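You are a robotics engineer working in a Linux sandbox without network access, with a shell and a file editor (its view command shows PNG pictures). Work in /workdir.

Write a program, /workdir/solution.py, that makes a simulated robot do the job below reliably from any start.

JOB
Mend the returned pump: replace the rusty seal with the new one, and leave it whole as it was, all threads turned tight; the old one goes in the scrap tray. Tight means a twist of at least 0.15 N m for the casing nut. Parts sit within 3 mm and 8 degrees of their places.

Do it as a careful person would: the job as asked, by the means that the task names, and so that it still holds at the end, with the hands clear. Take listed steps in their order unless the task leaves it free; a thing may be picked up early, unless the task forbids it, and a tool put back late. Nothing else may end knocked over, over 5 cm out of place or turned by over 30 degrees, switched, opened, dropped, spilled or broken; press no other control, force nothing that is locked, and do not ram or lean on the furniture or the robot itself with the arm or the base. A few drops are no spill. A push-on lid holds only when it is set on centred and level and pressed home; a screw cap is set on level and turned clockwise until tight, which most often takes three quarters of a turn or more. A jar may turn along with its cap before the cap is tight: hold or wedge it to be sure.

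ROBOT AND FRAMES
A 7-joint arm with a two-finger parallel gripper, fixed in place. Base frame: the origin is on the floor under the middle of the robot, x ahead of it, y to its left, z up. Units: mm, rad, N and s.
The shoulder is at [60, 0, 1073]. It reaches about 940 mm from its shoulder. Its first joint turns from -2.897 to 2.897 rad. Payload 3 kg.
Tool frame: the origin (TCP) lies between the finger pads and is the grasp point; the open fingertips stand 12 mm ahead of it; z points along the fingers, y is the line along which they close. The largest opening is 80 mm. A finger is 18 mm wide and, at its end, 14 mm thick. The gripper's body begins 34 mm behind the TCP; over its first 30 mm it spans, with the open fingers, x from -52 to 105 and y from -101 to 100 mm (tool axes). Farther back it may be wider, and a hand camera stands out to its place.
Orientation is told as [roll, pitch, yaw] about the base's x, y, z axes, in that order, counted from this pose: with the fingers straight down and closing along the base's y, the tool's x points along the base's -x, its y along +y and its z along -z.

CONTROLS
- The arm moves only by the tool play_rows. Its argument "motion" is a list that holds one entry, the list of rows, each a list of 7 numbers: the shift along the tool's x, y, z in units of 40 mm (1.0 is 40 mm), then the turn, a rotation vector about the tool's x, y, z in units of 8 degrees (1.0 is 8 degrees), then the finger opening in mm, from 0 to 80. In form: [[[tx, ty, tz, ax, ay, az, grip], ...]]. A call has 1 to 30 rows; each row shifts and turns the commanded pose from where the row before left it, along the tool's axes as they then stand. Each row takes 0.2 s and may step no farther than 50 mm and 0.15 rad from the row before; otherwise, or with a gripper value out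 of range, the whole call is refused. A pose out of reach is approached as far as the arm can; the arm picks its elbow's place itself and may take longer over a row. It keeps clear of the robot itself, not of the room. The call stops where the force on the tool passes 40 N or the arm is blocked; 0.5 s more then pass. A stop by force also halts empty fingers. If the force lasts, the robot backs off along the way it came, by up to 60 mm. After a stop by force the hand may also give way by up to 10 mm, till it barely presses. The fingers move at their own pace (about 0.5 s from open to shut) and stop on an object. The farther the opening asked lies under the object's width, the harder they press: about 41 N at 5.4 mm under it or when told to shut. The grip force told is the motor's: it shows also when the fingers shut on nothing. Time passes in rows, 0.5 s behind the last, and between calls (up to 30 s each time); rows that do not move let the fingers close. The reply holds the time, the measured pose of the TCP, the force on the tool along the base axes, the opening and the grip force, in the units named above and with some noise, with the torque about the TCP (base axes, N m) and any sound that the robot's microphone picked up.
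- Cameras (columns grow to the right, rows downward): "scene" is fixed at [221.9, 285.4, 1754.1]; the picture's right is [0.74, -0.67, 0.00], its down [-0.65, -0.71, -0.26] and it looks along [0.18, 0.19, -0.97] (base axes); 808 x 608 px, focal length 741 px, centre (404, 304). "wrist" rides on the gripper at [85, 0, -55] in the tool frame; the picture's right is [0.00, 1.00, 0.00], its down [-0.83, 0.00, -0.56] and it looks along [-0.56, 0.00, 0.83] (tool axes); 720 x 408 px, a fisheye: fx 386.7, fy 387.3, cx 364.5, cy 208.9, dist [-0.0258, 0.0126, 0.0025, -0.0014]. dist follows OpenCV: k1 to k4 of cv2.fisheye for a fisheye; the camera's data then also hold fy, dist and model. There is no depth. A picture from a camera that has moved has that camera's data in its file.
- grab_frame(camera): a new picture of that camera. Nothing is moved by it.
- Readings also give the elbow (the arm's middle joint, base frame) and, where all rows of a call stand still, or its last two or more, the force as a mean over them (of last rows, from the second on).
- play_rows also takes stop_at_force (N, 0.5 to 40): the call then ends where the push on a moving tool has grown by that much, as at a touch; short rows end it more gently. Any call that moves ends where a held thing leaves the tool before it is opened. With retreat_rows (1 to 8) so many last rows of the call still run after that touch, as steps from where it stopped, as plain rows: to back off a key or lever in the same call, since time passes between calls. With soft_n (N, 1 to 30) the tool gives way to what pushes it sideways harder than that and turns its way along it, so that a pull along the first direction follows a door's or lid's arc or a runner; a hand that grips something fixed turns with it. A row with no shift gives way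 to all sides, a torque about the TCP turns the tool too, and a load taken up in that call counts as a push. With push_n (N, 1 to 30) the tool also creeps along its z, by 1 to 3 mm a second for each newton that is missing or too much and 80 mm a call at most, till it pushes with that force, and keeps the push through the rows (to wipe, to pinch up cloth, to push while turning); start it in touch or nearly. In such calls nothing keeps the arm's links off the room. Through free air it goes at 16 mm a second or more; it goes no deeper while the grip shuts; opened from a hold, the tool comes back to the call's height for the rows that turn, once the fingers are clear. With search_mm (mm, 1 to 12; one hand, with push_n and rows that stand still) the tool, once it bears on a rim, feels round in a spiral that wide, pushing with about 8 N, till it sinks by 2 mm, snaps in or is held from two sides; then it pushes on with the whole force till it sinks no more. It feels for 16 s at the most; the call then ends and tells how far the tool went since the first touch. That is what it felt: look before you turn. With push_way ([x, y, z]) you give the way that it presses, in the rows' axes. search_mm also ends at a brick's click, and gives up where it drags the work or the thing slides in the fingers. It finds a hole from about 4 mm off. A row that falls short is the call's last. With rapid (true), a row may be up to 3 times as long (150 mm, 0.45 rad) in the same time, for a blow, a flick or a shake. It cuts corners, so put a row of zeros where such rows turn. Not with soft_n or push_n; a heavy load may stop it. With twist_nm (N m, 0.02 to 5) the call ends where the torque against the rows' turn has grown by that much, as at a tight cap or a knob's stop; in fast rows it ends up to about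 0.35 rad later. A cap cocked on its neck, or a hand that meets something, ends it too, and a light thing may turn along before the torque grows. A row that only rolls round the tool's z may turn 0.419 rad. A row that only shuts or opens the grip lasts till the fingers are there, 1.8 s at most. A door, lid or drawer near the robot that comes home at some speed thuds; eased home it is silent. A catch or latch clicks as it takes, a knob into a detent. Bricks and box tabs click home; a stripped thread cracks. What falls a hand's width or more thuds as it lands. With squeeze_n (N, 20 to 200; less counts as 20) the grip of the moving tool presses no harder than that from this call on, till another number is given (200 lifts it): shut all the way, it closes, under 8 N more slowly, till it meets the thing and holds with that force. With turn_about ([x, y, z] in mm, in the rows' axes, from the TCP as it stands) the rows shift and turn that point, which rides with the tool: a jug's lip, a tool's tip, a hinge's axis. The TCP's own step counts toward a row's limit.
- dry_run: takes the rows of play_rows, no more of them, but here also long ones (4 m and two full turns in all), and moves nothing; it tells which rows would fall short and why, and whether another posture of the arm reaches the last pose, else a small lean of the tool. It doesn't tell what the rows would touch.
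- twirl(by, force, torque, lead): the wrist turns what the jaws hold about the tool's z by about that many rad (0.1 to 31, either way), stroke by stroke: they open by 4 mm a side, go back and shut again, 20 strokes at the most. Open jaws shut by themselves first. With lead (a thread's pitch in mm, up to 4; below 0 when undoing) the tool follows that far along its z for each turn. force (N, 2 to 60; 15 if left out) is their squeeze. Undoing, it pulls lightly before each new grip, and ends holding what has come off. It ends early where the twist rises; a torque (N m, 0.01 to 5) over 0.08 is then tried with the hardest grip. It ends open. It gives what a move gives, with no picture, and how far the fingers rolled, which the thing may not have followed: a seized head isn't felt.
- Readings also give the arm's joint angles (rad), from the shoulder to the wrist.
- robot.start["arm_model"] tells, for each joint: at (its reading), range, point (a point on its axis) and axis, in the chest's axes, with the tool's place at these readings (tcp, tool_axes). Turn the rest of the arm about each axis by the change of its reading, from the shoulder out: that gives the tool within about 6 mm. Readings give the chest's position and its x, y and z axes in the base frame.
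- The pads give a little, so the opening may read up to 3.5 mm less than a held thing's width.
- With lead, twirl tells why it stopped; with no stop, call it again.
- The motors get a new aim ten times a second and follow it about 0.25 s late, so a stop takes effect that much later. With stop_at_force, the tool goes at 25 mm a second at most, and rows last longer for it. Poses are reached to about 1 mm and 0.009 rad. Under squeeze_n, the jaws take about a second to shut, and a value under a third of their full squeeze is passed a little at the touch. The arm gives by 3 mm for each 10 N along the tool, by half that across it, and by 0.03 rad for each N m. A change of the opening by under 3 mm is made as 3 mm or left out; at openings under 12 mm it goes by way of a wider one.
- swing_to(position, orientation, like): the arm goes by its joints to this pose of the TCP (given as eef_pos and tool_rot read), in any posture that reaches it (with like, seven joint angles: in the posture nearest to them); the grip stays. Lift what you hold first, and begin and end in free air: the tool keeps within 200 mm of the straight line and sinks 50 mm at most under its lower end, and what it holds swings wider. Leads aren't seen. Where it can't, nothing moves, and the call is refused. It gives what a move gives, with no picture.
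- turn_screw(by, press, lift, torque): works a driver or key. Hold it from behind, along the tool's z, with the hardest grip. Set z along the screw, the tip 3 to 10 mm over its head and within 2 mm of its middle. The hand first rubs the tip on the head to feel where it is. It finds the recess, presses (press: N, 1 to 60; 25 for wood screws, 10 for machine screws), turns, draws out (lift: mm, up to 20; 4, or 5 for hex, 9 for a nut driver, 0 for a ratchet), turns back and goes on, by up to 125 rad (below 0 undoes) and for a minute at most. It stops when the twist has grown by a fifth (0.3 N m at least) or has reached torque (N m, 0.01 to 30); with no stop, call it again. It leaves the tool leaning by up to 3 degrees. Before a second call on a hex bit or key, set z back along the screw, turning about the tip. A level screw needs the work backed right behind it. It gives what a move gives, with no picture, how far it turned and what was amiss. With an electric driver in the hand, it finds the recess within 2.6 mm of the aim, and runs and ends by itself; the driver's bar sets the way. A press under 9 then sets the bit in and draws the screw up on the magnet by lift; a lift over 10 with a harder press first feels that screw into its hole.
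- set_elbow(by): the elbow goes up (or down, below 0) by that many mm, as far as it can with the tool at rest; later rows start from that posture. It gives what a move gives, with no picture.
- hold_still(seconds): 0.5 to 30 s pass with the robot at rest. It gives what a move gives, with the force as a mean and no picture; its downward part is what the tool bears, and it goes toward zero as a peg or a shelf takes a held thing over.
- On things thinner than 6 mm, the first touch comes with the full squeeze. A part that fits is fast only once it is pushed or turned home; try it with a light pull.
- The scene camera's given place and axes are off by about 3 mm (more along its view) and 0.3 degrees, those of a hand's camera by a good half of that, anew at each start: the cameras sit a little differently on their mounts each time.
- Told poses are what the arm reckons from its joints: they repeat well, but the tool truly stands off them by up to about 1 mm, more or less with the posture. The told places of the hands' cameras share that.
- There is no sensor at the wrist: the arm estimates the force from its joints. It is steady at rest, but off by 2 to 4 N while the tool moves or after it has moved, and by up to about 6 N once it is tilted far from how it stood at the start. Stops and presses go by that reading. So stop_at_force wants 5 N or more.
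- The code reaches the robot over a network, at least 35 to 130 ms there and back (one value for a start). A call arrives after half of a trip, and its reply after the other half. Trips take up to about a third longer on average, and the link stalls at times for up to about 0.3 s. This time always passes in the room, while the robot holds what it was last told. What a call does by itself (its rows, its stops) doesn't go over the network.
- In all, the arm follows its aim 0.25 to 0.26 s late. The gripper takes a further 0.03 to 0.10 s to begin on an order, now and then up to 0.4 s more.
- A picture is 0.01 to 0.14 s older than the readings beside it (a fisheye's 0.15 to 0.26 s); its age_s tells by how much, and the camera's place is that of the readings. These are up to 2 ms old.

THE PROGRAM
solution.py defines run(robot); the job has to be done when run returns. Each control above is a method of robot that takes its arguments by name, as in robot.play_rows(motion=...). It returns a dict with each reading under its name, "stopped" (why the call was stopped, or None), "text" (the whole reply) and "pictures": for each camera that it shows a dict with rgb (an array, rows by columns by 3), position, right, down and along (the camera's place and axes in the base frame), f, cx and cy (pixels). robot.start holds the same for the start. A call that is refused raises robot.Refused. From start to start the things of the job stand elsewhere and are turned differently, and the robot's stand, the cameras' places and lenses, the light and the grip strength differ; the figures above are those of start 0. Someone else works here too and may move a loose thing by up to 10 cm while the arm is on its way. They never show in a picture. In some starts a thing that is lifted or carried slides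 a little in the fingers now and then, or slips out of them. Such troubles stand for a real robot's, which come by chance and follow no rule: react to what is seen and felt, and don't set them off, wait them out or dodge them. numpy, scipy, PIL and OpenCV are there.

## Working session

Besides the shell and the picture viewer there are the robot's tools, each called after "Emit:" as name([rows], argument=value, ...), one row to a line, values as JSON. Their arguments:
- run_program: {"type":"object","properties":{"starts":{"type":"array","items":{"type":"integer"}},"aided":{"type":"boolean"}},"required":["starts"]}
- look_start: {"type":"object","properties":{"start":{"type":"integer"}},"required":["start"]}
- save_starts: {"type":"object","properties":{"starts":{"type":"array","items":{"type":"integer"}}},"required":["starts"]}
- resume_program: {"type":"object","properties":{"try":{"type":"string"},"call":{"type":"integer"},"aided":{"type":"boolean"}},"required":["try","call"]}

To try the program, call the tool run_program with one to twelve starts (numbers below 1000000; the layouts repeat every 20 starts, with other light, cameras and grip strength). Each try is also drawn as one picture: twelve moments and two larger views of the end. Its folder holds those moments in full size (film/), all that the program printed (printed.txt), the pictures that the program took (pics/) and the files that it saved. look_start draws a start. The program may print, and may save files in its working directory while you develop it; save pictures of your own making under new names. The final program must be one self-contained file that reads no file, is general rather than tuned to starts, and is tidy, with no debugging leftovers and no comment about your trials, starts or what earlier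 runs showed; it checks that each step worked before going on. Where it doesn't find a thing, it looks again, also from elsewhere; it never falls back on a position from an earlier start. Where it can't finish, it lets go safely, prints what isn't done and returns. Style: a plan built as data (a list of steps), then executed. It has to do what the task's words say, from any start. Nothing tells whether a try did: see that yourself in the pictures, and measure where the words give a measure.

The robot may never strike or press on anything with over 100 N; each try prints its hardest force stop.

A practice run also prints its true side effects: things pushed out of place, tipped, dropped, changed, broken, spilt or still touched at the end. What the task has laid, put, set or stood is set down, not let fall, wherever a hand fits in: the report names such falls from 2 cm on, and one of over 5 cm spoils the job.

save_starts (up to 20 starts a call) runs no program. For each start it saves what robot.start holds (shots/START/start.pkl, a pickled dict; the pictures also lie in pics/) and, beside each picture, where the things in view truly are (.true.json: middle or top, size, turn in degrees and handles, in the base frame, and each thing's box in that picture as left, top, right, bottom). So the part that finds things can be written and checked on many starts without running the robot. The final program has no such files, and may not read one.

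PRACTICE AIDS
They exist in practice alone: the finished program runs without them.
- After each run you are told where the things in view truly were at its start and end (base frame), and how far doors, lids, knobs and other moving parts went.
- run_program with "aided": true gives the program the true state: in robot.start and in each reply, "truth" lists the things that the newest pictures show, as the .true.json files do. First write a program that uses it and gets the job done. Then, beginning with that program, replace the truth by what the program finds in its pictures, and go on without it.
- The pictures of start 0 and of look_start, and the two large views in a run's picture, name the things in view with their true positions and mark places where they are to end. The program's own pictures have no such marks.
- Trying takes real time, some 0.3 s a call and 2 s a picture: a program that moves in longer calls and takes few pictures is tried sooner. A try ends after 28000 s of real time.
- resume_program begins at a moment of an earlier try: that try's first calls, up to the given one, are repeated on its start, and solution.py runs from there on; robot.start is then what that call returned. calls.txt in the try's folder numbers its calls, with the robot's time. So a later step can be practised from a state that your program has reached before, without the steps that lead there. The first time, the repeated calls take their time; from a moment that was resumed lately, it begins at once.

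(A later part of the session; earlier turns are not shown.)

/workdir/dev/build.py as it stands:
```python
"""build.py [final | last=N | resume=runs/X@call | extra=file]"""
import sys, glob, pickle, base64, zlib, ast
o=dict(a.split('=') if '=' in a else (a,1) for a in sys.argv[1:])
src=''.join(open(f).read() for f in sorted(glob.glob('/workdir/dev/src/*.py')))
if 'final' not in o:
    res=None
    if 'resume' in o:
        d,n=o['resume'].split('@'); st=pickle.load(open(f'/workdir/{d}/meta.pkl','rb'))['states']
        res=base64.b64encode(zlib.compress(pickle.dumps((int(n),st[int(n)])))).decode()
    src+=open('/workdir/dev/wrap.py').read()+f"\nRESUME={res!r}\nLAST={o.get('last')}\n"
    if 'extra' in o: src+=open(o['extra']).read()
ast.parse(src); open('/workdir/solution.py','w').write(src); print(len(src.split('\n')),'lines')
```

```bash
cd /workdir; cut -c1-215 runs/021_start15/log.txt; echo; grep -E 'FIT|PRINT|<' runs/021_start17/log.txt | head -8 | cut -c1-200
```

```text
STEP ('survey',) call 0 real 0
  #1 rows8  t3.2 p[554.4,421.7,1069.9] r[-0.002,0.548,0.703] F[-0.8,-1.4,-0.1] m-0.06 w79.9/0.1 q[0.81,-0.28,-0.06]  
  #4 rows11  t7.5 p[481.0,450.7,1070.7] r[0.0,0.557,-0.693] F[0.0,-1.5,0.4] m-0.32 w79.9/0.0 q[1.04,-0.43,1.09]  
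  #7 rows11  t12.4 p[466.7,353.8,1069.2] r[-0.01,0.548,0.701] F[-1.1,-1.4,-2.2] m-0.18 w79.9/0.0 q[0.99,-0.33,-0.06]  
  #10 rows13  t17.0 p[565.6,338.9,1069.6] r[0.003,0.548,2.311] F[-1.1,0.9,-2.9] m-0.02 w79.9/0.1 q[0.92,-0.2,-1.32]  
  #13 rows12  t21.6 p[523.4,395.3,949.9] r[-0.002,0.0,-2.676] F[0.1,-1.7,0.6] m-0.18 w79.9/0.1 q[0.73,-0.03,-2.91]  
  #16 rows11  t25.9 p[475.0,359.6,965.9] r[-0.006,0.002,2.21] F[1.8,-0.9,-2.0] m-0.14 w79.9/0.1 q[0.84,-0.13,-1.51]  
  #19 rows3  t28.4 p[572.3,431.5,964.3] r[0.009,-0.004,2.202] F[-0.4,-1.8,-2.4] m0.02 w79.9/0.0 q[0.84,-0.17,-1.56]  
  #22 rows12  t32.8 p[523.9,395.2,950.5] r[0.0,0.0,0.705] F[0.5,0.5,-0.8] m-0.05 w79.9/0.1 q[1.08,-0.4,-0.11]  
  #25 rows12  t37.1 p[523.6,395.6,950.6] r[0.004,-0.002,-0.796] F[-0.3,0.0,-2.8] m-0.07 w79.9/0.1 q[1.29,-0.62,1.31]  
  FIT survey pics[15, 18, 21, 24, 27, 3, 6, 9, 12] p[523.32,395.99,740.5] d[-0.2,-0.25,0.5] yaw44.99 tilt0.0 met0.63 [0.8804,0.9342,-1.0529,-0.0019,-0.0007,0.0019]
  #28 rows1  t40.5 p[523.6,395.6,950.6] r[0.004,-0.002,-0.792] F[-0.3,0.3,-2.9] m-0.17 w37.2/0.1 q[1.29,-0.62,1.31]  
  #29 rows25  t46.2 p[617.4,309.4,939.0] r[0.003,-0.503,2.355] F[-0.9,-1.0,0.1] m-0.26 w37.2/0.0 q[0.39,-0.0,-2.21]  
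  #30 rows3  t47.4 p[618.8,310.4,811.5] r[-0.002,-0.501,2.353] F[-0.2,-2.2,0.0] m-0.43 w37.2/0.1 q[0.39,0.01,-2.31]  
  FIT examine pics[32] p[592.23,338.14,740.48] d[0.33,-0.07,-0.02] yaw0.00 tilt0.0 met0.01 
 <examine new seal lost [597.5,330.51,740.5] tilt0.0 | new seal:[640,377,747]/y-10/t0 returned pump:[523,396,818]/y-45/t0
  #33 rows6  t50.6 p[617.5,310.8,1070.0] r[0.002,-0.497,2.351] F[-0.7,-2.5,-1.5] m-0.38 w37.2/0.0 q[0.38,-0.01,-2.09]  
  #34 rows16  t54.5 p[435.2,550.4,1069.6] r[0.002,0.494,0.79] F[1.1,-3.8,-2.9] m-0.24 w37.2/0.0 q[0.96,-0.07,0.17]  ['out of reach, approached as far as the arm can: row 16 (row 16: the arm is stretched; short by 16
  #35 rows1  t55.4 p[435.4,549.9,1069.6] r[0.003,0.494,0.792] F[0.3,-4.3,-2.5] m-0.27 w37.2/0.1 q[0.96,-0.07,0.17]  ['out of reach, approached as far as the arm can: row 1 (row 1: the arm is stretched; short by 15.0
  #36 rows1  t56.2 p[433.8,549.5,1068.6] r[0.002,0.503,0.782] F[-0.9,-4.3,-1.6] m-0.24 w37.2/0.1 q[0.96,-0.07,0.18]  ['out of reach, approached as far as the arm can: row 1 (row 1: the arm is stretched; short by 15.
PRINT survey: the hand did not get to its place
  #37 rows1  t57.3 p[433.6,549.6,1068.8] r[0.002,0.503,0.782] F[-1.2,-3.2,-1.5] m-0.21 w49.3/0.1 q[0.96,-0.07,0.18]  
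  #38 rows4  t59.0 p[555.0,421.6,1070.1] r[-0.001,0.544,0.707] F[1.4,0.3,-4.3] m-0.1 w49.3/0.2 q[0.76,-0.13,-0.03]  
  #41 rows11  t63.1 p[480.4,452.2,1070.0] r[-0.009,0.553,-0.696] F[0.9,-2.9,-0.9] m-0.35 w49.3/0.0 q[0.89,-0.25,1.13]  
  #44 rows11  t67.3 p[467.5,354.4,1070.5] r[0.0,0.543,0.707] F[1.1,-0.5,-3.4] m-0.04 w49.3/0.1 q[0.82,-0.12,-0.02]  
  #47 rows13  t71.9 p[565.6,339.1,1069.3] r[0.005,0.55,2.309] F[-0.8,-0.8,-5.2] m0.16 w49.3/0.0 q[0.79,-0.06,-1.31]  
  #50 rows12  t76.4 p[523.0,395.6,949.9] r[0.002,-0.002,-2.67] F[0.9,-1.3,-0.3] m-0.1 w49.3/0.1 q[0.59,0.12,-2.87]  
  #53 rows11  t80.6 p[475.7,360.6,965.5] r[-0.002,0.0,2.202] F[1.6,-1.0,-2.1] m-0.18 w49.3/0.0 q[0.7,0.02,-1.48]  
  #56 rows3  t83.1 p[572.1,431.1,965.0] r[0.003,0.0,2.204] F[-0.4,-1.4,-2.0] m-0.02 w49.3/0.2 q[0.71,-0.01,-1.51]  
  #59 rows12  t87.4 p[523.0,395.5,949.4] r[0.002,0.002,0.705] F[-1.1,-0.4,-1.8] m-0.17 w49.3/0.2 q[0.89,-0.2,-0.06]  
  #62 rows12  t91.8 p[523.3,395.6,950.3] r[0.003,0.002,-0.798] F[-0.3,0.2,-1.3] m-0.19 w49.3/0.1 q[1.1,-0.42,1.38]  
  FIT survey pics[52, 55, 58, 61, 64, 40, 43, 46, 49] p[523.22,396.01,740.12] d[-0.15,0.03,0.12] yaw45.01 tilt0.0 met0.62 [0.6365,0.622,-0.6348,-0.0008,-0.0023,0.0014]
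  #65 rows1  t95.1 p[523.4,395.5,950.4] r[0.004,0.002,-0.794] F[-0.4,0.3,-1.3] m-0.19 w37.2/0.1 q[1.1,-0.42,1.38]  
  #66 rows30  t101.7 p[648.2,377.2,941.2] r[0.005,-0.192,3.018] F[-0.3,-1.1,-1.8] m-0.23 w37.2/0.1 q[0.4,0.19,-2.46]  
  #67 rows1  t102.6 p[652.5,376.8,941.1] r[0.007,-0.201,3.14] F[-1.9,-0.5,-0.3] m-0.15 w37.2/0.1 q[0.39,0.21,-2.56]  
  #68 rows3  t103.8 p[652.5,376.4,813.5] r[-0.002,-0.197,3.142] F[-0.9,-1.6,-0.4] m-0.15 w37.2/0.0 q[0.42,0.17,-2.59]  
  FIT examine pics[70] p[639.91,376.6,740.22] d[0.22,0.35,0.11] yaw0.00 tilt0.0 met0.79 
 <examine new seal bench [639.91,376.6,740.22] tilt0.0 | new seal:[640,377,747]/y-10/t0 returned pump:[523,396,818]/y-45/t0
STEP ('unscrew', 'nut 1') call 70 real 52
  #71 rows1  t106.2 p[652.1,376.1,813.0] r[-0.002,-0.197,3.142] F[-1.1,-1.0,-0.7] m-0.12 w33.3/0.0 q[0.42,0.17,-2.59]  
  #72 rows3  t107.5 p[651.8,375.7,939.9] r[-0.001,-0.195,3.14] F[0.1,-1.9,-4.7] m-0.15 w33.3/0.1 q[0.39,0.2,-2.57]  
  #73 rows30  t114.1 p[527.4,395.4,940.5] r[-0.002,-0.005,-0.668] F[-0.5,-0.1,-0.7] m-0.2 w33.3/0.2 q[1.09,-0.41,1.25]  
  #74 rows1  t115.0 p[523.2,396.8,940.3] r[-0.004,0.002,-0.794] F[0.4,-0.8,-1.4] m-0.2 w33.3/0.1 q[1.11,-0.43,1.37]  
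  FIT measure_pump pics[76] p[523.55,396.06,740.12] d[0.33,0.05,0.0] yaw45.06 tilt0.0 met0.66 
  #77 rows2  t117.4 p[557.3,429.6,940.3] r[0.002,0.002,-0.791] F[-0.7,-2.6,-3.2] m-0.03 w33.3/0.0 q[1.06,-0.4,1.36]  
  #78 rows1  t118.2 p[557.3,429.3,940.6] r[0.003,0.003,-0.937] F[-1.3,-0.9,-2.0] m-0.14 w33.3/0.0 q[1.11,-0.46,1.48]  
  #79 rows3 {'stop_at_force': 10} t120.0 p[557.5,429.9,911.9] r[0.004,0.001,-0.934] F[-0.5,-2.2,-0.9] m-0.06 w33.3/0.2 q[1.1,-0.44,1.46]  
  #80 rows2 {'stop_at_force': 10} t121.2 p[558.0,430.1,898.3] r[-0.006,0.0,-0.943] F[0.0,-1.3,-1.8] m0.06 w33.3/0.0 q[1.09,-0.43,1.47]  
  #81 rows1 {'stop_at_force': 10} t122.2 p[557.1,431.0,889.8] r[-0.002,-0.009,-0.934] F[0.7,0.4,-0.5] m-0.11 w33.3/0.0 q[1.09,-0.42,1.46]  
  #82 rows27  t128.8 p[557.1,430.3,890.0] r[0.004,0.005,-0.936] F[-0.8,-1.6,-1.0] m-0.17 w32.6/0.1 q[1.09,-0.42,1.45]  
  #83 rows27  t135.4 p[557.9,430.1,891.6] r[0.003,0.005,-0.934] F[0.0,-1.6,-4.4] m-0.22 w33.3/0.1 q[1.09,-0.42,1.45]  
  #84 rows27  t141.8 p[557.8,429.5,892.1] r[-0.004,0.0,-0.939] F[0.2,-2.3,-2.2] m-0.2 w32.9/0.1 q[1.07,-0.4,1.47]  
  #85 rows27  t148.1 p[557.0,430.0,892.6] r[0.003,0.001,-0.944] F[0.3,-1.6,-3.8] m-0.12 w33.0/0.1 q[1.08,-0.41,1.47]  
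  #86 rows27  t154.6 p[557.4,430.4,894.1] r[-0.002,-0.005,-0.939] F[-0.1,-0.3,-2.6] m-0.05 w32.9/0.0 q[1.09,-0.42,1.47]  
  #87 rows27  t161.0 p[557.5,429.6,893.6] r[0.004,-0.001,-0.942] F[-0.2,-0.8,-0.2] m-0.03 w32.9/0.0 q[1.07,-0.4,1.48]  
  #88 rows27  t167.5 p[557.9,430.1,895.3] r[-0.005,0.002,-0.941] F[0.5,-0.3,-3.0] m-0.17 w33.0/0.1 q[1.09,-0.42,1.46]  
  #89 rows27  t173.9 p[556.9,430.1,895.4] r[0.003,-0.003,-0.937] F[-1.1,-1.2,-1.5] m0.01 w32.8/0.1 q[1.08,-0.41,1.47]  
  #90 rows1  t174.8 p[557.4,429.7,896.2] r[-0.005,0.002,-0.934] F[0.5,-1.6,-0.9] m-0.15 w32.8/0.1 q[1.07,-0.4,1.47]  
  #91 rows1  t175.8 p[557.7,429.6,896.4] r[-0.003,0.0,-0.934] F[0.4,-2.0,-0.9] m-0.15 w20.7/23.1 q[1.07,-0.41,1.47]  
  #92 rows12  t178.9 p[556.9,429.9,896.6] r[-0.005,-0.003,-2.513] F[-7.2,-2.9,0.3] m-0.12 w20.7/22.9 q[0.36,0.4,-2.89]  
  #93 rows1  t179.7 p[557.0,429.9,899.0] r[-0.007,-0.005,-2.515] F[-6.0,-1.7,-1.9] m-0.23 w20.7/22.3 q[0.36,0.4,-2.89]  
  #94 rows1  t180.6 p[557.0,429.9,899.0] r[-0.007,-0.005,-2.515] F[-6.0,-1.7,-1.7] m-0.24 w20.7/22.9 q[0.36,0.4,-2.89]  
 <take nut 1 hand [0.57,0.29,14.48] tilt0.3 | casing nut:[558,430,891]/y170/t0 casing nut:[477,409,883]/y-45/t0 casing nut:[536,350,883]/y-45/t0 returned pump:[523,396,818]/y-45/t0
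  #95 rows5  t182.2 p[558.4,429.7,915.7] r[-0.005,-0.001,-2.52] F[-1.0,1.2,-4.6] m-0.16 w20.7/22.8 q[0.35,0.41,-2.89]  
STEP ('park', 'nut 1') call 95 real 144
  #96 rows1  t183.2 p[557.7,429.9,939.0] r[-0.005,-0.003,-2.522] F[-0.5,-0.8,-3.2] m-0.11 w20.7/23.1 q[0.34,0.42,-2.9]  
  #97 rows15  t186.9 p[548.7,252.9,941.0] r[0.002,0.0,1.939] F[-1.4,-2.8,-3.0] m-0.07 w20.7/22.7 q[0.32,0.16,-1.43]  
  #98 rows4  t188.5 p[547.8,253.5,794.1] r[-0.014,-0.003,1.93] F[-1.3,-2.5,-1.3] m-0.1 w20.7/23.3 q[0.38,0.09,-1.38]  
  #99 rows3 {'stop_at_force': 10} t190.3 p[547.6,251.6,764.4] r[-0.005,0.002,1.93] F[1.3,-0.1,-1.0] m-0.01 w20.7/23.0 q[0.39,0.08,-1.37]  
  #100 rows7 {'stop_at_force': 6} t192.7 p[547.1,252.7,754.6] r[-0.002,-0.007,1.93] F[-1.1,-0.3,-1.5] m-0.12 w20.7/22.9 q[0.38,0.08,-1.38] STOP stopped in row 7: the force on the tool changed by as much as was aske 
  #101 rows1  t193.8 p[547.1,252.7,754.6] r[-0.002,-0.007,1.93] F[-0.7,-0.1,-2.0] m-0.1 w32.8/0.0 q[0.38,0.08,-1.38]  
 <release nut 1 bench [547.03,252.17,740.11] tilt0.3 | casing nut:[547,252,747]/y64/t0 casing nut:[477,409,883]/y-45/t0 casing nut:[536,350,883]/y-45/t0 returned pump:[523,396,818]/y-45/t0
  #102 rows1  t194.8 p[547.5,252.8,788.7] r[-0.002,-0.007,1.928] F[-1.6,-0.8,-2.8] m-0.21 w32.8/0.0 q[0.36,0.1,-1.38]  
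PRINT The pump has its new seal and is closed tight.
END 102 real 151 new seal:[640,377,747]/y-10/t0 casing cover:[531,404,862]/y-45/t0 casing nut:[547,252,747]/y64/t0 casing nut:[477,409,883]/y-45/t0 casing nut:[536,350,883]/y-45/t0 returned pump:[523,396,818]/y-45/t

  FIT survey pics[19, 22, 25, 28, 31, 7, 10, 13, 16] p[452.36,396.01,740.31] d[-0.23,-2.74,0.31] yaw45.00 tilt0.0 met0.61 [2.3286,-1.3344,-0.3319,0.0006,0.0009,0.0016]
PRINT survey: the new seal is nowhere to be seen
  FIT survey pics[82, 85, 88, 91, 94, 70, 73, 76, 79] p[452.41,395.92,740.44] d[-0.07,-0.17,0.44] yaw44.98 tilt0.0 met0.63 [2.2523,-1.4675,-0.3334,0.0013,0.0006,0.001]
PRINT survey: the new seal is nowhere to be seen
  FIT survey pics[145, 148, 151, 154, 157, 133, 136, 139, 142] p[452.43,396.05,740.3] d[-0.13,-0.02,0.3] yaw44.97 tilt0.0 met0.61 [1.9123,-1.4914,-0.0849,0.0015,-0.001,0.0009]
PRINT survey: the new seal is nowhere to be seen
  FIT survey pics[208, 211, 214, 217, 220, 196, 199, 202, 205] p[452.36,395.92,740.14] d[-0.01,0.48,0.14] yaw45.11 tilt0.0 met0.62 [2.2035,-1.366,-0.2298,0.0005,0.0006,0.0034]
PRINT survey: the new seal is nowhere to be seen
```

```bash
cd /workdir && wc -l dev/src/*.py dev/wrap.py dev/build.py && cat dev/src/a_head.py dev/src/b_vision.py
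```

```text
  100 dev/src/a_head.py
  264 dev/src/b_vision.py
  100 dev/src/c_models.py
   93 dev/src/d_map.py
  114 dev/src/e_arm.py
  437 dev/src/f_job.py
   40 dev/src/g_plan.py
   79 dev/wrap.py
   12 dev/build.py
 1239 total
"""Replace the rusty shaft seal of the returned pump and close the pump up again.

The pump, the parts and the tray are found by colour and then measured by fitting
their outlines to pictures from the hand's camera. Lengths are in mm, angles in rad.
"""
from dataclasses import dataclass, field, replace
from functools import cached_property
from itertools import combinations, product

import cv2
import numpy as np
from scipy import ndimage
from scipy.spatial.transform import Rotation

UP = np.array([0.0, 0.0, 1.0])
FINGERS_DOWN = np.diag([-1.0, 1.0, -1.0])
BENCH = 740.0
SHOULDER = np.array([60.0, 0.0, 1073.0])


class Trouble(Exception):
    """A step did not work out."""


class Dropped(Trouble):
    """The part in the hand has left the fingers."""


# ----------------------------------------------------------------- geometry

def turn(vector):
    return Rotation.from_rotvec(vector).as_matrix()


def turn_of(matrix):
    return Rotation.from_matrix(matrix).as_rotvec()


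def spin(yaw):
    return turn(UP * yaw)


def heading(yaw):
    return np.array([np.cos(yaw), np.sin(yaw), 0.0])


def bearing(vector):
    return float(np.arctan2(vector[1], vector[0]))


def nearest_angle(angle, near, period=2 * np.pi):
    return angle + period * round((near - angle) / period)


def at_height(point, z):
    return np.array([point[0], point[1], z], float)


def apart(a, b):
    """The level distance between two points."""
    return float(np.hypot(a[0] - b[0], a[1] - b[1]))


def swing_between(a, b):
    """The shortest turn that takes the unit vector a to the unit vector b."""
    axis = np.cross(a, b)
    sine = np.linalg.norm(axis)
    if sine < 1e-9:
        return np.eye(3) if a @ b > 0 else turn([np.pi, 0.0, 0.0])
    return turn(axis / sine * np.arctan2(sine, a @ b))


@dataclass
class Pose:
    p: np.ndarray
    R: np.ndarray = field(default_factory=lambda: np.eye(3))

    def __matmul__(self, other):
        return Pose(self.p + self.R @ other.p, self.R @ other.R)

    def inverse(self):
        return Pose(-self.R.T @ self.p, self.R.T)

    def carry(self, points):
        return np.asarray(points, float) @ self.R.T + self.p

    def shifted(self, by):
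        return Pose(self.p + by, self.R)

    @property
    def axis(self):
        return self.R[:, 2]

    @property
    def yaw(self):
        return bearing(self.R[:, 0])

    @property
    def tilt(self):
        return float(np.arccos(np.clip(self.axis[2], -1.0, 1.0)))

# ------------------------------------------------------------------ cameras

class Shot:
    """A picture and the camera that took it; mount corrects the camera's told place."""

    def __init__(self, picture, mount=np.zeros(6), hand=None, opening=80.0):
        self.picture, self.hand, self.opening = picture, hand, opening
        self.in_front = None
        self.rgb = cv2.GaussianBlur(np.asarray(picture["rgb"], np.float32), (0, 0), 0.7)
        self.focal = np.array([picture["f"], picture.get("fy", picture["f"])])
        self.centre = np.array([picture["cx"], picture["cy"]])
        self.bend = picture["dist"] if picture.get("model") == "fisheye" else None
        self.remount(mount)

    def remount(self, mount):
        axes = np.array([self.picture[name] for name in ("right", "down", "along")], float)
        self.origin = np.asarray(self.picture["position"], float) + mount[:3] @ axes
        self.axes = turn(mount[3:]) @ axes

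    def bent(self, angle):
        return angle * np.polyval([*self.bend[::-1], 1.0], angle ** 2)

    def project(self, points):
        seen = (np.asarray(points, float) - self.origin) @ self.axes.T
        if self.bend is None:
            scale = 1.0 / np.maximum(seen[..., 2], 1e-3)
        else:
            off_axis = np.hypot(seen[..., 0], seen[..., 1]) + 1e-9
            scale = self.bent(np.minimum(np.arctan2(off_axis, seen[..., 2]), 1.5)) / off_axis
        return seen[..., :2] * scale[..., None] * self.focal + self.centre

    def on_level(self, pixel, z):
        """The point at height z that shows at this pixel."""
        flat = (np.asarray(pixel, float) - self.centre) / self.focal
        depth = 1.0
        if self.bend is not None:
            radius = angle = np.linalg.norm(flat) + 1e-9
            for _ in range(8):
                angle += radius - self.bent(angle)
            depth = radius / np.tan(angle)
        ray = np.array([*flat, depth]) @ self.axes
        return self.origin + ray * (z - self.origin[2]) / min(ray[2], -1e-3)

    def colours(self, pixels):
        pixels = pixels.astype(np.float32)
        return cv2.remap(self.rgb, pixels[..., 0], pixels[..., 1], cv2.INTER_LINEAR,
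                         borderMode=cv2.BORDER_REPLICATE)

    def shows(self, points, margin=3):
        """Which points lie inside the picture and not behind a finger or the part in the hand."""
        pixels = self.project(points)
        size = np.array(self.rgb.shape[1::-1])
        shown = np.all((pixels > margin) & (pixels < size - 1 - margin), axis=-1)
        if self.hand is not None:
            into_hand = self.hand.inverse()
            eye, ends = into_hand.carry(self.origin), into_hand.carry(points)
            half = self.opening / 2
            for side in (1.0, -1.0):
                flip = np.array([1.0, side, 1.0])
                shown &= ~crosses_box(eye * flip, ends * flip, (-10, half - 1, -9), (10, half + 15, 13))
                shown &= ~crosses_box(eye * flip, ends * flip, (-11, half + 5, -40), (11, half + 30, -4))
        if self.in_front is not None:
            model, pose = self.in_front
            shown &= ~hidden(model, pose.inverse().carry(self.origin), pose.inverse().carry(points))
        return shown

    @cached_property
    def masks(self):
        """Where the picture shows each colour, judged against the green of the bench."""
        rgb = cv2.GaussianBlur(self.rgb, (0, 0), 0.8) + 6.0
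        red, blue, light = np.log(rgb[..., 0] / rgb[..., 1]), np.log(rgb[..., 2] / rgb[..., 1]), rgb.mean(axis=2)
        green = (red < 0) & (blue < 0.1) & (red + blue < -0.15) & (light > 45)
        if green.sum() < 100:
            raise Trouble("the picture does not show the bench")
        red, blue = red - np.median(red[green]), blue - np.median(blue[green])
        light = light / np.median(light[green])
        grey = (red > 0.05) & (red < 0.5) & (blue > 0.0) & (blue < 0.45) & (red + blue > 0.22)
        glaring = (rgb[..., 0] > 240) & (rgb[..., 1] - rgb[..., 2] > 45)
        return {"bench": (abs(red) < 0.13) & (abs(blue) < 0.11) & (light > 0.5) & (light < 1.7),
                "red": (red > 0.6) & (blue > -0.12),
                "brass": (red > 0.12) & (blue < -0.14) | glaring,
                "blue": (blue > 0.35) & (red < 0.0),
                "grey": grey,
                "white": grey & (light > 1.15)}

    def blobs(self, colour, z, least, most):
        """Middles, at height z, of the patches of a colour whose area in mm^2 lies in a range.
        Drawings, which have paper around them, are left out."""
        mask = ndimage.binary_fill_holes(ndimage.binary_opening(self.masks[colour]))
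        _, _, stats, middles = cv2.connectedComponentsWithStats(mask.astype(np.uint8))
        found = []
        for stat, middle in zip(stats[1:], middles[1:]):
            point = self.on_level(middle, z)
            size = np.linalg.norm(point - self.origin) / self.focal[0]
            if least < stat[cv2.CC_STAT_AREA] * size ** 2 < most and self.shows(point):
                low, high = np.maximum(middle - 50 / size, 0).astype(int), (middle + 50 / size).astype(int) + 1
                if self.masks["white"][low[1]:high[1], low[0]:high[0]].mean() < 0.4:
                    found.append(point)
        return found

    def sample(self, mask, points):
        pixels = self.project(points).astype(np.float32)
        return cv2.remap(mask.astype(np.uint8), pixels[..., 0], pixels[..., 1], cv2.INTER_NEAREST) > 0


def crosses_box(eye, ends, low, high):
    way = ends - eye + 1e-9
    first, second = (np.array(low) - eye) / way, (np.array(high) - eye) / way
    enter, leave = np.minimum(first, second).max(axis=-1), np.maximum(first, second).min(axis=-1)
    return (enter < leave) & (enter < 1) & (leave > 0)


# ----------------------------------------------------------- outline fitting

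ANY = (0.0, 0.0, 0.0)
MOUNT_PLAY = (2.0, 2.0, 2.0, 0.004, 0.004, 0.004)


@dataclass(frozen=True)
class Drum:
    """An upright cylinder of a model. Its top rim, sides and bottom rim each show as a
    step in a mix of red, green and blue (inside minus outside), as any step, or not at all."""
    radius: float
    foot: float
    top: float
    rim: tuple = None
    sides: tuple = None
    base: tuple = None
    x: float = 0.0
    y: float = 0.0


def outline(model, eye):
    """The edges of a model that show from eye: points, tangents, outward ways and colour mixes."""
    edges = []
    for drum in model:
        middle = np.array([drum.x, drum.y, 0.0])
        angles = np.linspace(0, 2 * np.pi, int(np.clip(5 * drum.radius, 20, 100)), endpoint=False)
        out = np.stack([np.cos(angles), np.sin(angles), 0 * angles], axis=1)
        for z, mix in ((drum.top, drum.rim), (drum.foot, drum.base)):
            if mix is not None:
                edges.append((middle + drum.radius * out + z * UP, np.cross(UP, out), out, mix))
        if drum.sides is not None and apart(eye, middle) > drum.radius:
            heights = np.arange(drum.foot + 0.7, drum.top - 0.3, 1.3)[:, None]
            for side in (1, -1):
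                way = heading(bearing(eye - middle) + side * np.arccos(drum.radius / apart(eye, middle)))
                edges.append((middle + drum.radius * way + heights * UP, UP, way, drum.sides))
    points, tangents, outs, mixes = (
        np.concatenate([np.broadcast_to(edge[k], edge[0].shape) for edge in edges]) for k in range(4))
    shown = ~hidden(model, eye, points)
    return points[shown], tangents[shown], outs[shown], mixes[shown]


def hidden(model, eye, points):
    """Which points a drum of the model hides from eye."""
    way = eye - points + 1e-9
    level = np.sum(way[:, :2] ** 2, axis=1)
    behind = np.zeros(len(points), bool)
    for drum in model:
        if drum.top - drum.foot < 0.5:
            continue
        offset = points[:, :2] - (drum.x, drum.y)
        nearest = -np.sum(offset * way[:, :2], axis=1) / level
        square = nearest ** 2 - (np.sum(offset ** 2, axis=1) - (drum.radius - 0.1) ** 2) / level
        half = np.sqrt(np.maximum(square, 0.0))
        first, second = (drum.foot + 0.1 - points[:, 2]) / way[:, 2], (drum.top - 0.1 - points[:, 2]) / way[:, 2]
        enter = np.maximum.reduce([nearest - half, np.minimum(first, second), 0 * half])
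        behind |= enter < np.minimum(nearest + half, np.maximum(first, second))
    return behind


class Outline:
    """A model's edges as they fall in one picture."""

    def __init__(self, shot, model, pose):
        edges = outline(model, pose.inverse().carry(shot.origin))
        shown = shot.shows(pose.carry(edges[0]))
        self.shot = shot
        self.points, tangents, outs, self.mixes = (column[shown] for column in edges)
        self.pixels = self.pixels_at(pose)
        along = shot.project(pose.carry(self.points + 0.1 * tangents)) - self.pixels
        outward = shot.project(pose.carry(self.points + 0.1 * outs)) - self.pixels
        normals = along[:, ::-1] * (1, -1) / (np.linalg.norm(along, axis=1, keepdims=True) + 1e-12)
        self.normals = normals * np.sign(np.sum(normals * outward, axis=1, keepdims=True))

    def pixels_at(self, pose):
        return self.shot.project(pose.carry(self.points))

    def steps(self, pixels):
        """How well the picture shows each edge at these pixels (edges by places by 2)."""
        half = 0.7 * self.normals[:, None]
        step = self.shot.colours(pixels - half) - self.shot.colours(pixels + half)
        mixed = np.maximum(np.einsum("nkc,nc->nk", step, self.mixes), 0.0)
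        return np.where(self.mixes.any(axis=1)[:, None], mixed, 0.6 * np.linalg.norm(step, axis=2))

    def seek(self, reach):
        """For each edge, how far out it truly lies, in pixels, and a weight for that finding."""
        offsets = np.arange(-reach - 1, reach + 1.01, 0.5)
        steps = self.steps(self.pixels[:, None] + offsets[:, None] * self.normals[:, None])
        peaks = (steps[:, 1:-1] >= steps[:, :-2]) & (steps[:, 1:-1] > steps[:, 2:])
        liking = peaks * steps[:, 1:-1] * np.exp(-0.5 * (offsets[1:-1] / reach) ** 2)
        rows, best = np.arange(len(steps)), liking.argmax(axis=1) + 1
        before, peak, after = (steps[rows, best + k] for k in (-1, 0, 1))
        fine = 0.25 * (after - before) / np.maximum(2 * peak - before - after, 1e-6)
        weights = peaks.any(axis=1) * peak ** 2 / (peak ** 2 + 7.0 ** 2)
        return offsets[best] + np.clip(fine, -0.25, 0.25), weights


def best_placed(shots, model, pose, others):
    """Of some poses close to pose, the one whose outline meets the most edges."""
    scores = np.zeros(len(others))
    for shot in shots:
        line = Outline(shot, model, pose)
        if len(line.points):
            steps = line.steps(np.stack([line.pixels_at(other) for other in others], axis=1))
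            scores += np.sum(steps / (steps + 12.0), axis=0)
    return others[int(scores.argmax())]


def slid_about(pose, first, second, reach, step):
    """Poses on a grid around pose, spanned by two unit vectors."""
    offsets = np.arange(-reach, reach + step / 2, step)
    return [pose.shifted(a * first + b * second) for a in offsets for b in offsets if np.hypot(a, b) <= reach]


def fit(shots, model, pose, play, axes=np.eye(3), mount=None, reaches=(4, 3, 2, 1.5, 1.5, 1.5)):
    """Refine pose until the model's outline lies on the edges of the pictures.

    play gives the likely error of three shifts and three turns along axes (0 holds one fixed).
    A given mount is refined in place as well. Returns the pose and the share of edges met.
    """
    play = np.array([*play, *(MOUNT_PLAY if mount is not None else ())], float)
    free = np.flatnonzero(play)
    first_mount = None if mount is None else mount.copy()

    def posed(amounts):
        change = np.zeros(len(play))
        change[free] = amounts * play[free]
        if mount is not None:
            mount[:] = first_mount + change[6:]
            for shot in shots:
                shot.remount(mount)
        return Pose(pose.p + axes @ change[:3], turn(axes @ change[3:6]) @ pose.R)

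    amounts, met = np.zeros(len(free)), 0.0
    for reach in reaches:
        lines = [line for line in (Outline(shot, model, posed(amounts)) for shot in shots) if len(line.points)]
        if sum(len(line.points) for line in lines) < 15:
            return posed(0 * amounts), 0.0
        misses, weights = (np.concatenate(column) for column in zip(*(line.seek(reach) for line in lines)))
        slopes = []
        for nudge in np.eye(len(free)):
            nudged = posed(amounts + 1e-3 * nudge)
            slopes.append(np.concatenate(
                [np.sum((line.pixels_at(nudged) - line.pixels) * line.normals, axis=1) / 1e-3 for line in lines]))
        slopes, step = np.array(slopes).T, np.zeros(len(free))
        for tolerance in (reach, reach / 2, reach / 3):
            trust = weights / (1 + ((misses - slopes @ step) / tolerance) ** 2)
            step = np.linalg.solve(slopes.T @ (trust[:, None] * slopes) + np.eye(len(free)),
                                   slopes.T @ (trust * misses) - amounts)
        amounts = amounts + step
        met = float(np.mean(weights * (np.abs(misses - slopes @ step) < 1.0)))
    return posed(amounts), met
```

```bash
cd /workdir && cat dev/src/c_models.py dev/src/d_map.py dev/src/e_arm.py
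```

```text
# ------------------------------------------------------------------- models

BRASS, BLUE, METAL, LIGHT = (0.7, 0.0, -0.7), (-0.4, -0.4, 0.8), (1.0, -0.7, 0.2), (0.35, 0.35, 0.35)
STUD_CIRCLE, STUD_TIP, SHAFT_TIP = 48.0, 151.0, 124.0
STUD_WAYS = [heading(k * 2 * np.pi / 3) for k in range(3)]


def hole(radius, z, mix, **place):
    return Drum(radius, z, z, tuple(-value for value in mix), **place)


def raised(model, z, x=0.0, y=0.0):
    return [replace(drum, foot=drum.foot + z, top=drum.top + z, x=drum.x + x, y=drum.y + y) for drum in model]


def at_studs(model, z=0.0):
    return [drum for way in STUD_WAYS for drum in raised(model, z, *(STUD_CIRCLE * way[:2]))]


def unseen(model):
    """The same model as something that only hides what is behind it."""
    return [replace(drum, rim=None, sides=None, base=None) for drum in model]


@dataclass(frozen=True)
class Kind:
    """A sort of part. Heights count from its foot; seat is its foot's height over the bench when fitted."""
    model: list
    colour: str
    area: tuple
    radius: float
    height: float
    width: float
    grip: float
    opening: float
    seat: float


NUT = Kind([Drum(7.0, 0, 3.5), Drum(11.1, 3.5, 13.8, BRASS, BRASS, BRASS), hole(3.6, 13.8, BRASS)],
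           "brass", (150, 800), radius=11, height=14, width=22, grip=14, opening=33, seat=136)
COVER = Kind([Drum(34.0, 0, 45.6, ANY, ANY, ANY), Drum(12.8, 46, 64.2, METAL), hole(9.0, 64.2, METAL),
              *at_studs([Drum(9.0, 38, 46, ANY, ANY, ANY), hole(4.0, 46, LIGHT)])],
             "grey", (150, 900), radius=57, height=64, width=26, grip=61, opening=46, seat=90)
CLIP = Kind([Drum(8.9, 0, 11.8, ANY, ANY, LIGHT)],
            "grey", (150, 600), radius=9, height=12, width=18, grip=13.5, opening=30, seat=116)
IMPELLER = Kind([Drum(27.0, 1, 8, BRASS, BRASS, BRASS), Drum(9.0, 8, 11), hole(5.5, 11, BRASS)],
                "brass", (400, 3200), radius=28, height=11, width=56, grip=13.5, opening=70, seat=105)
OLD_SEAL = Kind([Drum(12.3, 0, 4, None, ANY, ANY), Drum(11.0, 4, 10.5), Drum(12.5, 10.5, 14, ANY, ANY, ANY),
                 hole(5.2, 14, ANY)],
                "grey", (100, 900), radius=12.5, height=14, width=25, grip=18.5, opening=36, seat=91)
NEW_SEAL = Kind([Drum(12.3, 0, 4, None, ANY, ANY), Drum(11.0, 4, 10.5), Drum(12.5, 10.5, 14, BLUE, BLUE, BLUE),
                 hole(5.2, 14, BLUE)],
                "blue", (40, 900), radius=12.5, height=14, width=25, grip=13.5, opening=37, seat=91)
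BODY = [Drum(37.0, 10, 90), Drum(30.1, 90, 93.3, METAL), hole(26.9, 93.6, METAL),
        Drum(4.8, 90, SHAFT_TIP - 2, None, ANY),
        *at_studs([Drum(2.9, 85, STUD_TIP - 1, None, ANY), Drum(2.0, STUD_TIP - 1, STUD_TIP, METAL)])]


@dataclass
class Part:
    """A part and what is known of it. place is pump, hand, bench, tray or lost."""
    name: str
    kind: Kind
    place: str = "pump"
    stud: int = None
    pose: Pose = None

    def seat(self, pump):
        beside = 0.0 if self.stud is None else STUD_CIRCLE * STUD_WAYS[self.stud]
        return pump @ Pose(beside + self.kind.seat * UP)


def pumps_in(shot):
    """Poses at which three brass patches stand as the casing nuts do, the best first."""
    nuts = shot.blobs("brass", BENCH + NUT.seat + 10, *NUT.area)
    found = []
    for three in combinations(nuts, 3):
        miss = max(abs(apart(a, b) - STUD_CIRCLE * np.sqrt(3)) for a, b in combinations(three, 2))
        middle = np.mean(three, axis=0)
        around = np.array([[at_height(middle, BENCH) + 125 * heading(angle) for angle in np.arange(0, 6.2, 0.2)]])
        if miss < 12 and 250 < apart(middle, SHOULDER) < 850 and shot.sample(shot.masks["bench"], around).mean() > 0.3:
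            yaw = np.angle(sum(np.exp(3j * bearing(nut - middle)) for nut in three)) / 3
            found.append((miss, Pose(at_height(middle, BENCH), spin(yaw))))
    return [pose for _, pose in sorted(found, key=lambda entry: entry[0])]


TRAY_SIZE, TRAY_FLOOR, TRAY_RIM = (130.0, 100.0), 4.0, 28.0


def tray_in(shot):
    """The pose of the red tray, if the picture shows the whole of it."""
    contours, _ = cv2.findContours(shot.masks["red"].astype(np.uint8), cv2.RETR_EXTERNAL, cv2.CHAIN_APPROX_NONE)
    for contour in sorted(contours, key=cv2.contourArea, reverse=True)[:3]:
        rim = np.array([shot.on_level(pixel, BENCH + 0.7 * TRAY_RIM)[:2] for pixel in cv2.convexHull(contour)[:, 0]])
        middle, sides, degrees = cv2.minAreaRect(rim.astype(np.float32))
        if np.all(np.abs(np.sort(sides)[::-1] - TRAY_SIZE - 5) < 20):
            return Pose(at_height(middle, BENCH), spin(np.radians(degrees + 90 * (sides[0] < sides[1]))))
    return None


# ---------------------------------------------------------- room for the hand

def hand_pose(point, yaw, tilt=0.0):
    """The hand with its fingers down; a positive tilt lowers the camera's side."""
    return Pose(np.asarray(point, float), spin(yaw) @ FINGERS_DOWN @ turn([0.0, tilt, 0.0]))


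def hand_yaw(pose):
    return bearing(pose.R[:, 1]) - np.pi / 2


def wrist_strain(point, yaw):
    """How far the last joint stands from the middle of its range with the hand at this yaw."""
    return abs(nearest_angle(bearing(point - SHOULDER) - yaw - WRIST_MIDDLE, 0.0))


def box_points(x, y, z):
    return list(product(*(np.linspace(low, high, int((high - low) / 12) + 2) for low, high in (x, y)), z))


WRIST_MIDDLE, WRIST_EASY = -0.8, 2.3
HAND_BODY = np.array(box_points((-17, 17), (-101, 101), (-34,)) + box_points((-31, 31), (-103, 103), (-50, -100))
                     + box_points((-52, -29), (-45, 45), (-44, -82)) + box_points((30, 105), (-25, 25), (-48, -82))
                     + box_points((-50, 95), (-50, 50), (-105, -170)))


def hand_points(opening):
    half = opening / 2
    fingers = np.array(box_points((-9, 9), (half, half + 14), (12,)) + box_points((-11, 11), (half, half + 28), (-12,)))
    return np.concatenate([HAND_BODY, fingers, fingers * (1, -1, 1)])


class BenchMap:
    """Where the bench around the pump is bare, on a grid."""
    CELL, SPAN, LAYER = 4.0, 480.0, 8.0

    def __init__(self, middle):
        offsets = np.arange(-self.SPAN, self.SPAN, self.CELL)
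        self.points = at_height(middle, BENCH) + np.stack(
            [*np.meshgrid(offsets, offsets, indexing="ij"), np.zeros((len(offsets),) * 2)], axis=-1)
        self.bare = np.zeros(self.points.shape[:2], bool)

    def add(self, shot):
        count, labels, stats, _ = cv2.connectedComponentsWithStats(shot.masks["bench"].astype(np.uint8))
        wide = (stats[:, cv2.CC_STAT_AREA] > 0.03 * labels.size) & (np.arange(count) > 0)
        self.bare |= shot.sample(wide[labels], self.points) & shot.shows(self.points)

    def cells(self, points):
        index = np.rint((np.asarray(points)[..., :2] - self.points[0, 0, :2]) / self.CELL).astype(int)
        return tuple(np.moveaxis(np.clip(index, 0, len(self.bare) - 1), -1, 0))

    def distances(self, point):
        return np.linalg.norm(self.points[..., :2] - point[:2], axis=-1)

    def inside(self, pose, size):
        local = np.abs(pose.inverse().carry(self.points)[..., :2])
        return np.all(local < np.array(size) / 2, axis=-1)

    def clear(self, pose, size):
        self.bare |= self.inside(pose, size)


class Room:
    """The heights of what stands on the bench, and the room that this leaves."""

    def __init__(self, bench, pump, tray, parts):
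        self.bench = bench
        from_pump = bench.distances(pump.p)
        ground = ndimage.binary_closing(bench.bare, iterations=2)
        foreign = ~ground & (from_pump > 105)
        self.from_edge = ndimage.distance_transform_edt(~foreign) * bench.CELL
        heights = np.where(ground, 0.0, 12.0) + 2.0 * bench.CELL * ndimage.distance_transform_edt(foreign)
        raised_areas = [(from_pump < 68, 85.0), (from_pump < 42, 155.0)]
        raised_areas += [(bench.distances(pump.carry(STUD_CIRCLE * way)) < 13, 155.0) for way in STUD_WAYS]
        raised_areas += [(bench.distances(part.pose.p) < part.kind.radius + 2, part.kind.height + 2) for part in parts]
        if tray is not None:
            raised_areas.append((bench.inside(tray, TRAY_SIZE) & ~bench.inside(tray, np.subtract(TRAY_SIZE, 12)),
                                 TRAY_RIM))
        for area, height in raised_areas:
            heights[area] = np.maximum(heights[area], height)
        self.gaps = np.stack([ndimage.distance_transform_edt(heights <= level) * bench.CELL - bench.CELL / 2
                              for level in np.arange(0.0, 280.0, bench.LAYER)])

    def gap(self, points):
        """The level distance from points to the nearest thing that reaches up to them."""
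        layers = np.clip((points[..., 2] - BENCH - 3) // self.bench.LAYER, 0, len(self.gaps) - 1).astype(int)
        return self.gaps[(layers, *self.bench.cells(points))]

    def gap_of_hand(self, hand, opening):
        points = hand.carry(hand_points(opening))
        return -1.0 if points[:len(HAND_BODY), 2].min() < BENCH + 3 else float(self.gap(points).min())


# ---------------------------------------------------------------------- arm

SHIFT_UNIT, TURN_UNIT, SHUT = 40.0, np.radians(8.0), 0.0
GIVE = 0.3


class Arm:
    """Moves, grips and pictures. Every move starts from the measured pose."""

    def __init__(self, robot):
        self.robot, self.state = robot, robot.start
        self.opening = float(np.clip(robot.start["grip_width"], 0.0, 80.0))
        self.least_width = None
        self.mount = np.zeros(6)

    @property
    def pose(self):
        return Pose(np.array(self.state["eef_pos"], float),
                    Rotation.from_euler("xyz", self.state["tool_rot"]).as_matrix() @ FINGERS_DOWN)

    @property
    def wrist(self):
        return self.state["joint angles"][6]

    @property
    def width(self):
        return self.state["grip_width"]

    @property
    def lifting_force(self):
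        return self.state["force"][2]

    def call(self, control, **arguments):
        """Run a control; tells whether it ran to its end."""
        self.state = getattr(self.robot, control)(**arguments)
        if self.least_width is not None and self.width < self.least_width:
            self.least_width = None
            raise Dropped("the part slipped out of the fingers")
        return not self.state["stopped"]

    def play(self, rows, **options):
        rows = [[float(value) for value in row] for row in rows]
        self.opening = rows[-1][6]
        return all(self.call("play_rows", motion=[rows[k:k + 30]], **options) for k in range(0, len(rows), 30))

    def rows_to(self, target, step=45.0):
        """Rows along a straight line; the hand turns the way that the wrist's range allows."""
        start = self.pose
        shift = target.p - start.p
        sweep = nearest_angle(bearing(target.p - SHOULDER) - bearing(start.p - SHOULDER), 0.0)
        yaw = nearest_angle(hand_yaw(target) - hand_yaw(start), 0.0)
        if abs(yaw) > 0.3:
            yaw = nearest_angle(yaw, self.wrist + sweep - WRIST_MIDDLE)
        lean = turn_of(start.R.T @ spin(-yaw) @ target.R)
        count = int(max(np.linalg.norm(shift) / step, np.hypot(yaw, 1.2 * np.linalg.norm(lean)) / 0.13)) + 1
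        frames = [spin(yaw * share) @ start.R @ turn(lean * share) for share in np.linspace(0, 1, count + 1)]
        return [[*(before.T @ shift / count / SHIFT_UNIT), *(turn_of(before.T @ after) / TURN_UNIT), self.opening]
                for before, after in zip(frames, frames[1:])]

    def go(self, target, step=45.0, **options):
        return self.play(self.rows_to(target, step), **options)

    def reach(self, target, within=2.5, step=45.0, **options):
        """Go to a pose through free air, and correct what is left over."""
        for _ in range(3):
            free = self.go(target, step, **options)
            miss = np.linalg.norm(self.pose.p - target.p)
            if free and miss < within:
                return
        if not free or miss > 4.0:
            raise Trouble("the hand did not get to its place")

    def rise(self, z):
        if self.pose.p[2] < z - 5:
            self.reach(Pose(at_height(self.pose.p, z), self.pose.R), within=20.0)

    def travel(self, target, height):
        """Go up to a safe height, across, and down to the target."""
        if apart(self.pose.p, target.p) > 8 or np.linalg.norm(turn_of(self.pose.R.T @ target.R)) > 0.1:
            self.rise(height)
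            if target.p[2] < height - 5:
                self.reach(Pose(at_height(target.p, height), target.R), within=8.0)
        self.reach(target)

    def nudge(self, down, step=2.0, **options):
        """Shift the commanded pose straight down, whatever load the arm is under."""
        count = int(abs(down) / step) + 1
        shift = self.pose.R.T @ UP * -down / count / SHIFT_UNIT
        return self.play([[*shift, 0, 0, 0, self.opening]] * count, **options)

    def still(self, opening):
        return [[0, 0, 0, 0, 0, 0, opening]]

    def roll(self, angle, opening, rate=0.41):
        count = int(abs(angle) / rate) + 1
        return [[0, 0, 0, 0, 0, angle / count / TURN_UNIT, opening]] * count

    def jaws(self, opening):
        self.least_width = None
        self.play(self.still(opening))

    def grip(self, width):
        """Shut the jaws on a part of this width; from now on its loss is noticed."""
        self.jaws(SHUT)
        if not width - 4.5 < self.width < width + 2.0:
            raise Trouble(f"the jaws shut to {self.width:.1f} mm instead of {width:.0f} mm")
        self.least_width = self.width - 5.0

    def look(self, camera="wrist"):
        self.call("hold_still", seconds=0.5)
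        picture = self.robot.grab_frame(camera=camera)["pictures"][camera]
        return Shot(picture, self.mount, self.pose, self.width) if camera == "wrist" else Shot(picture)
```

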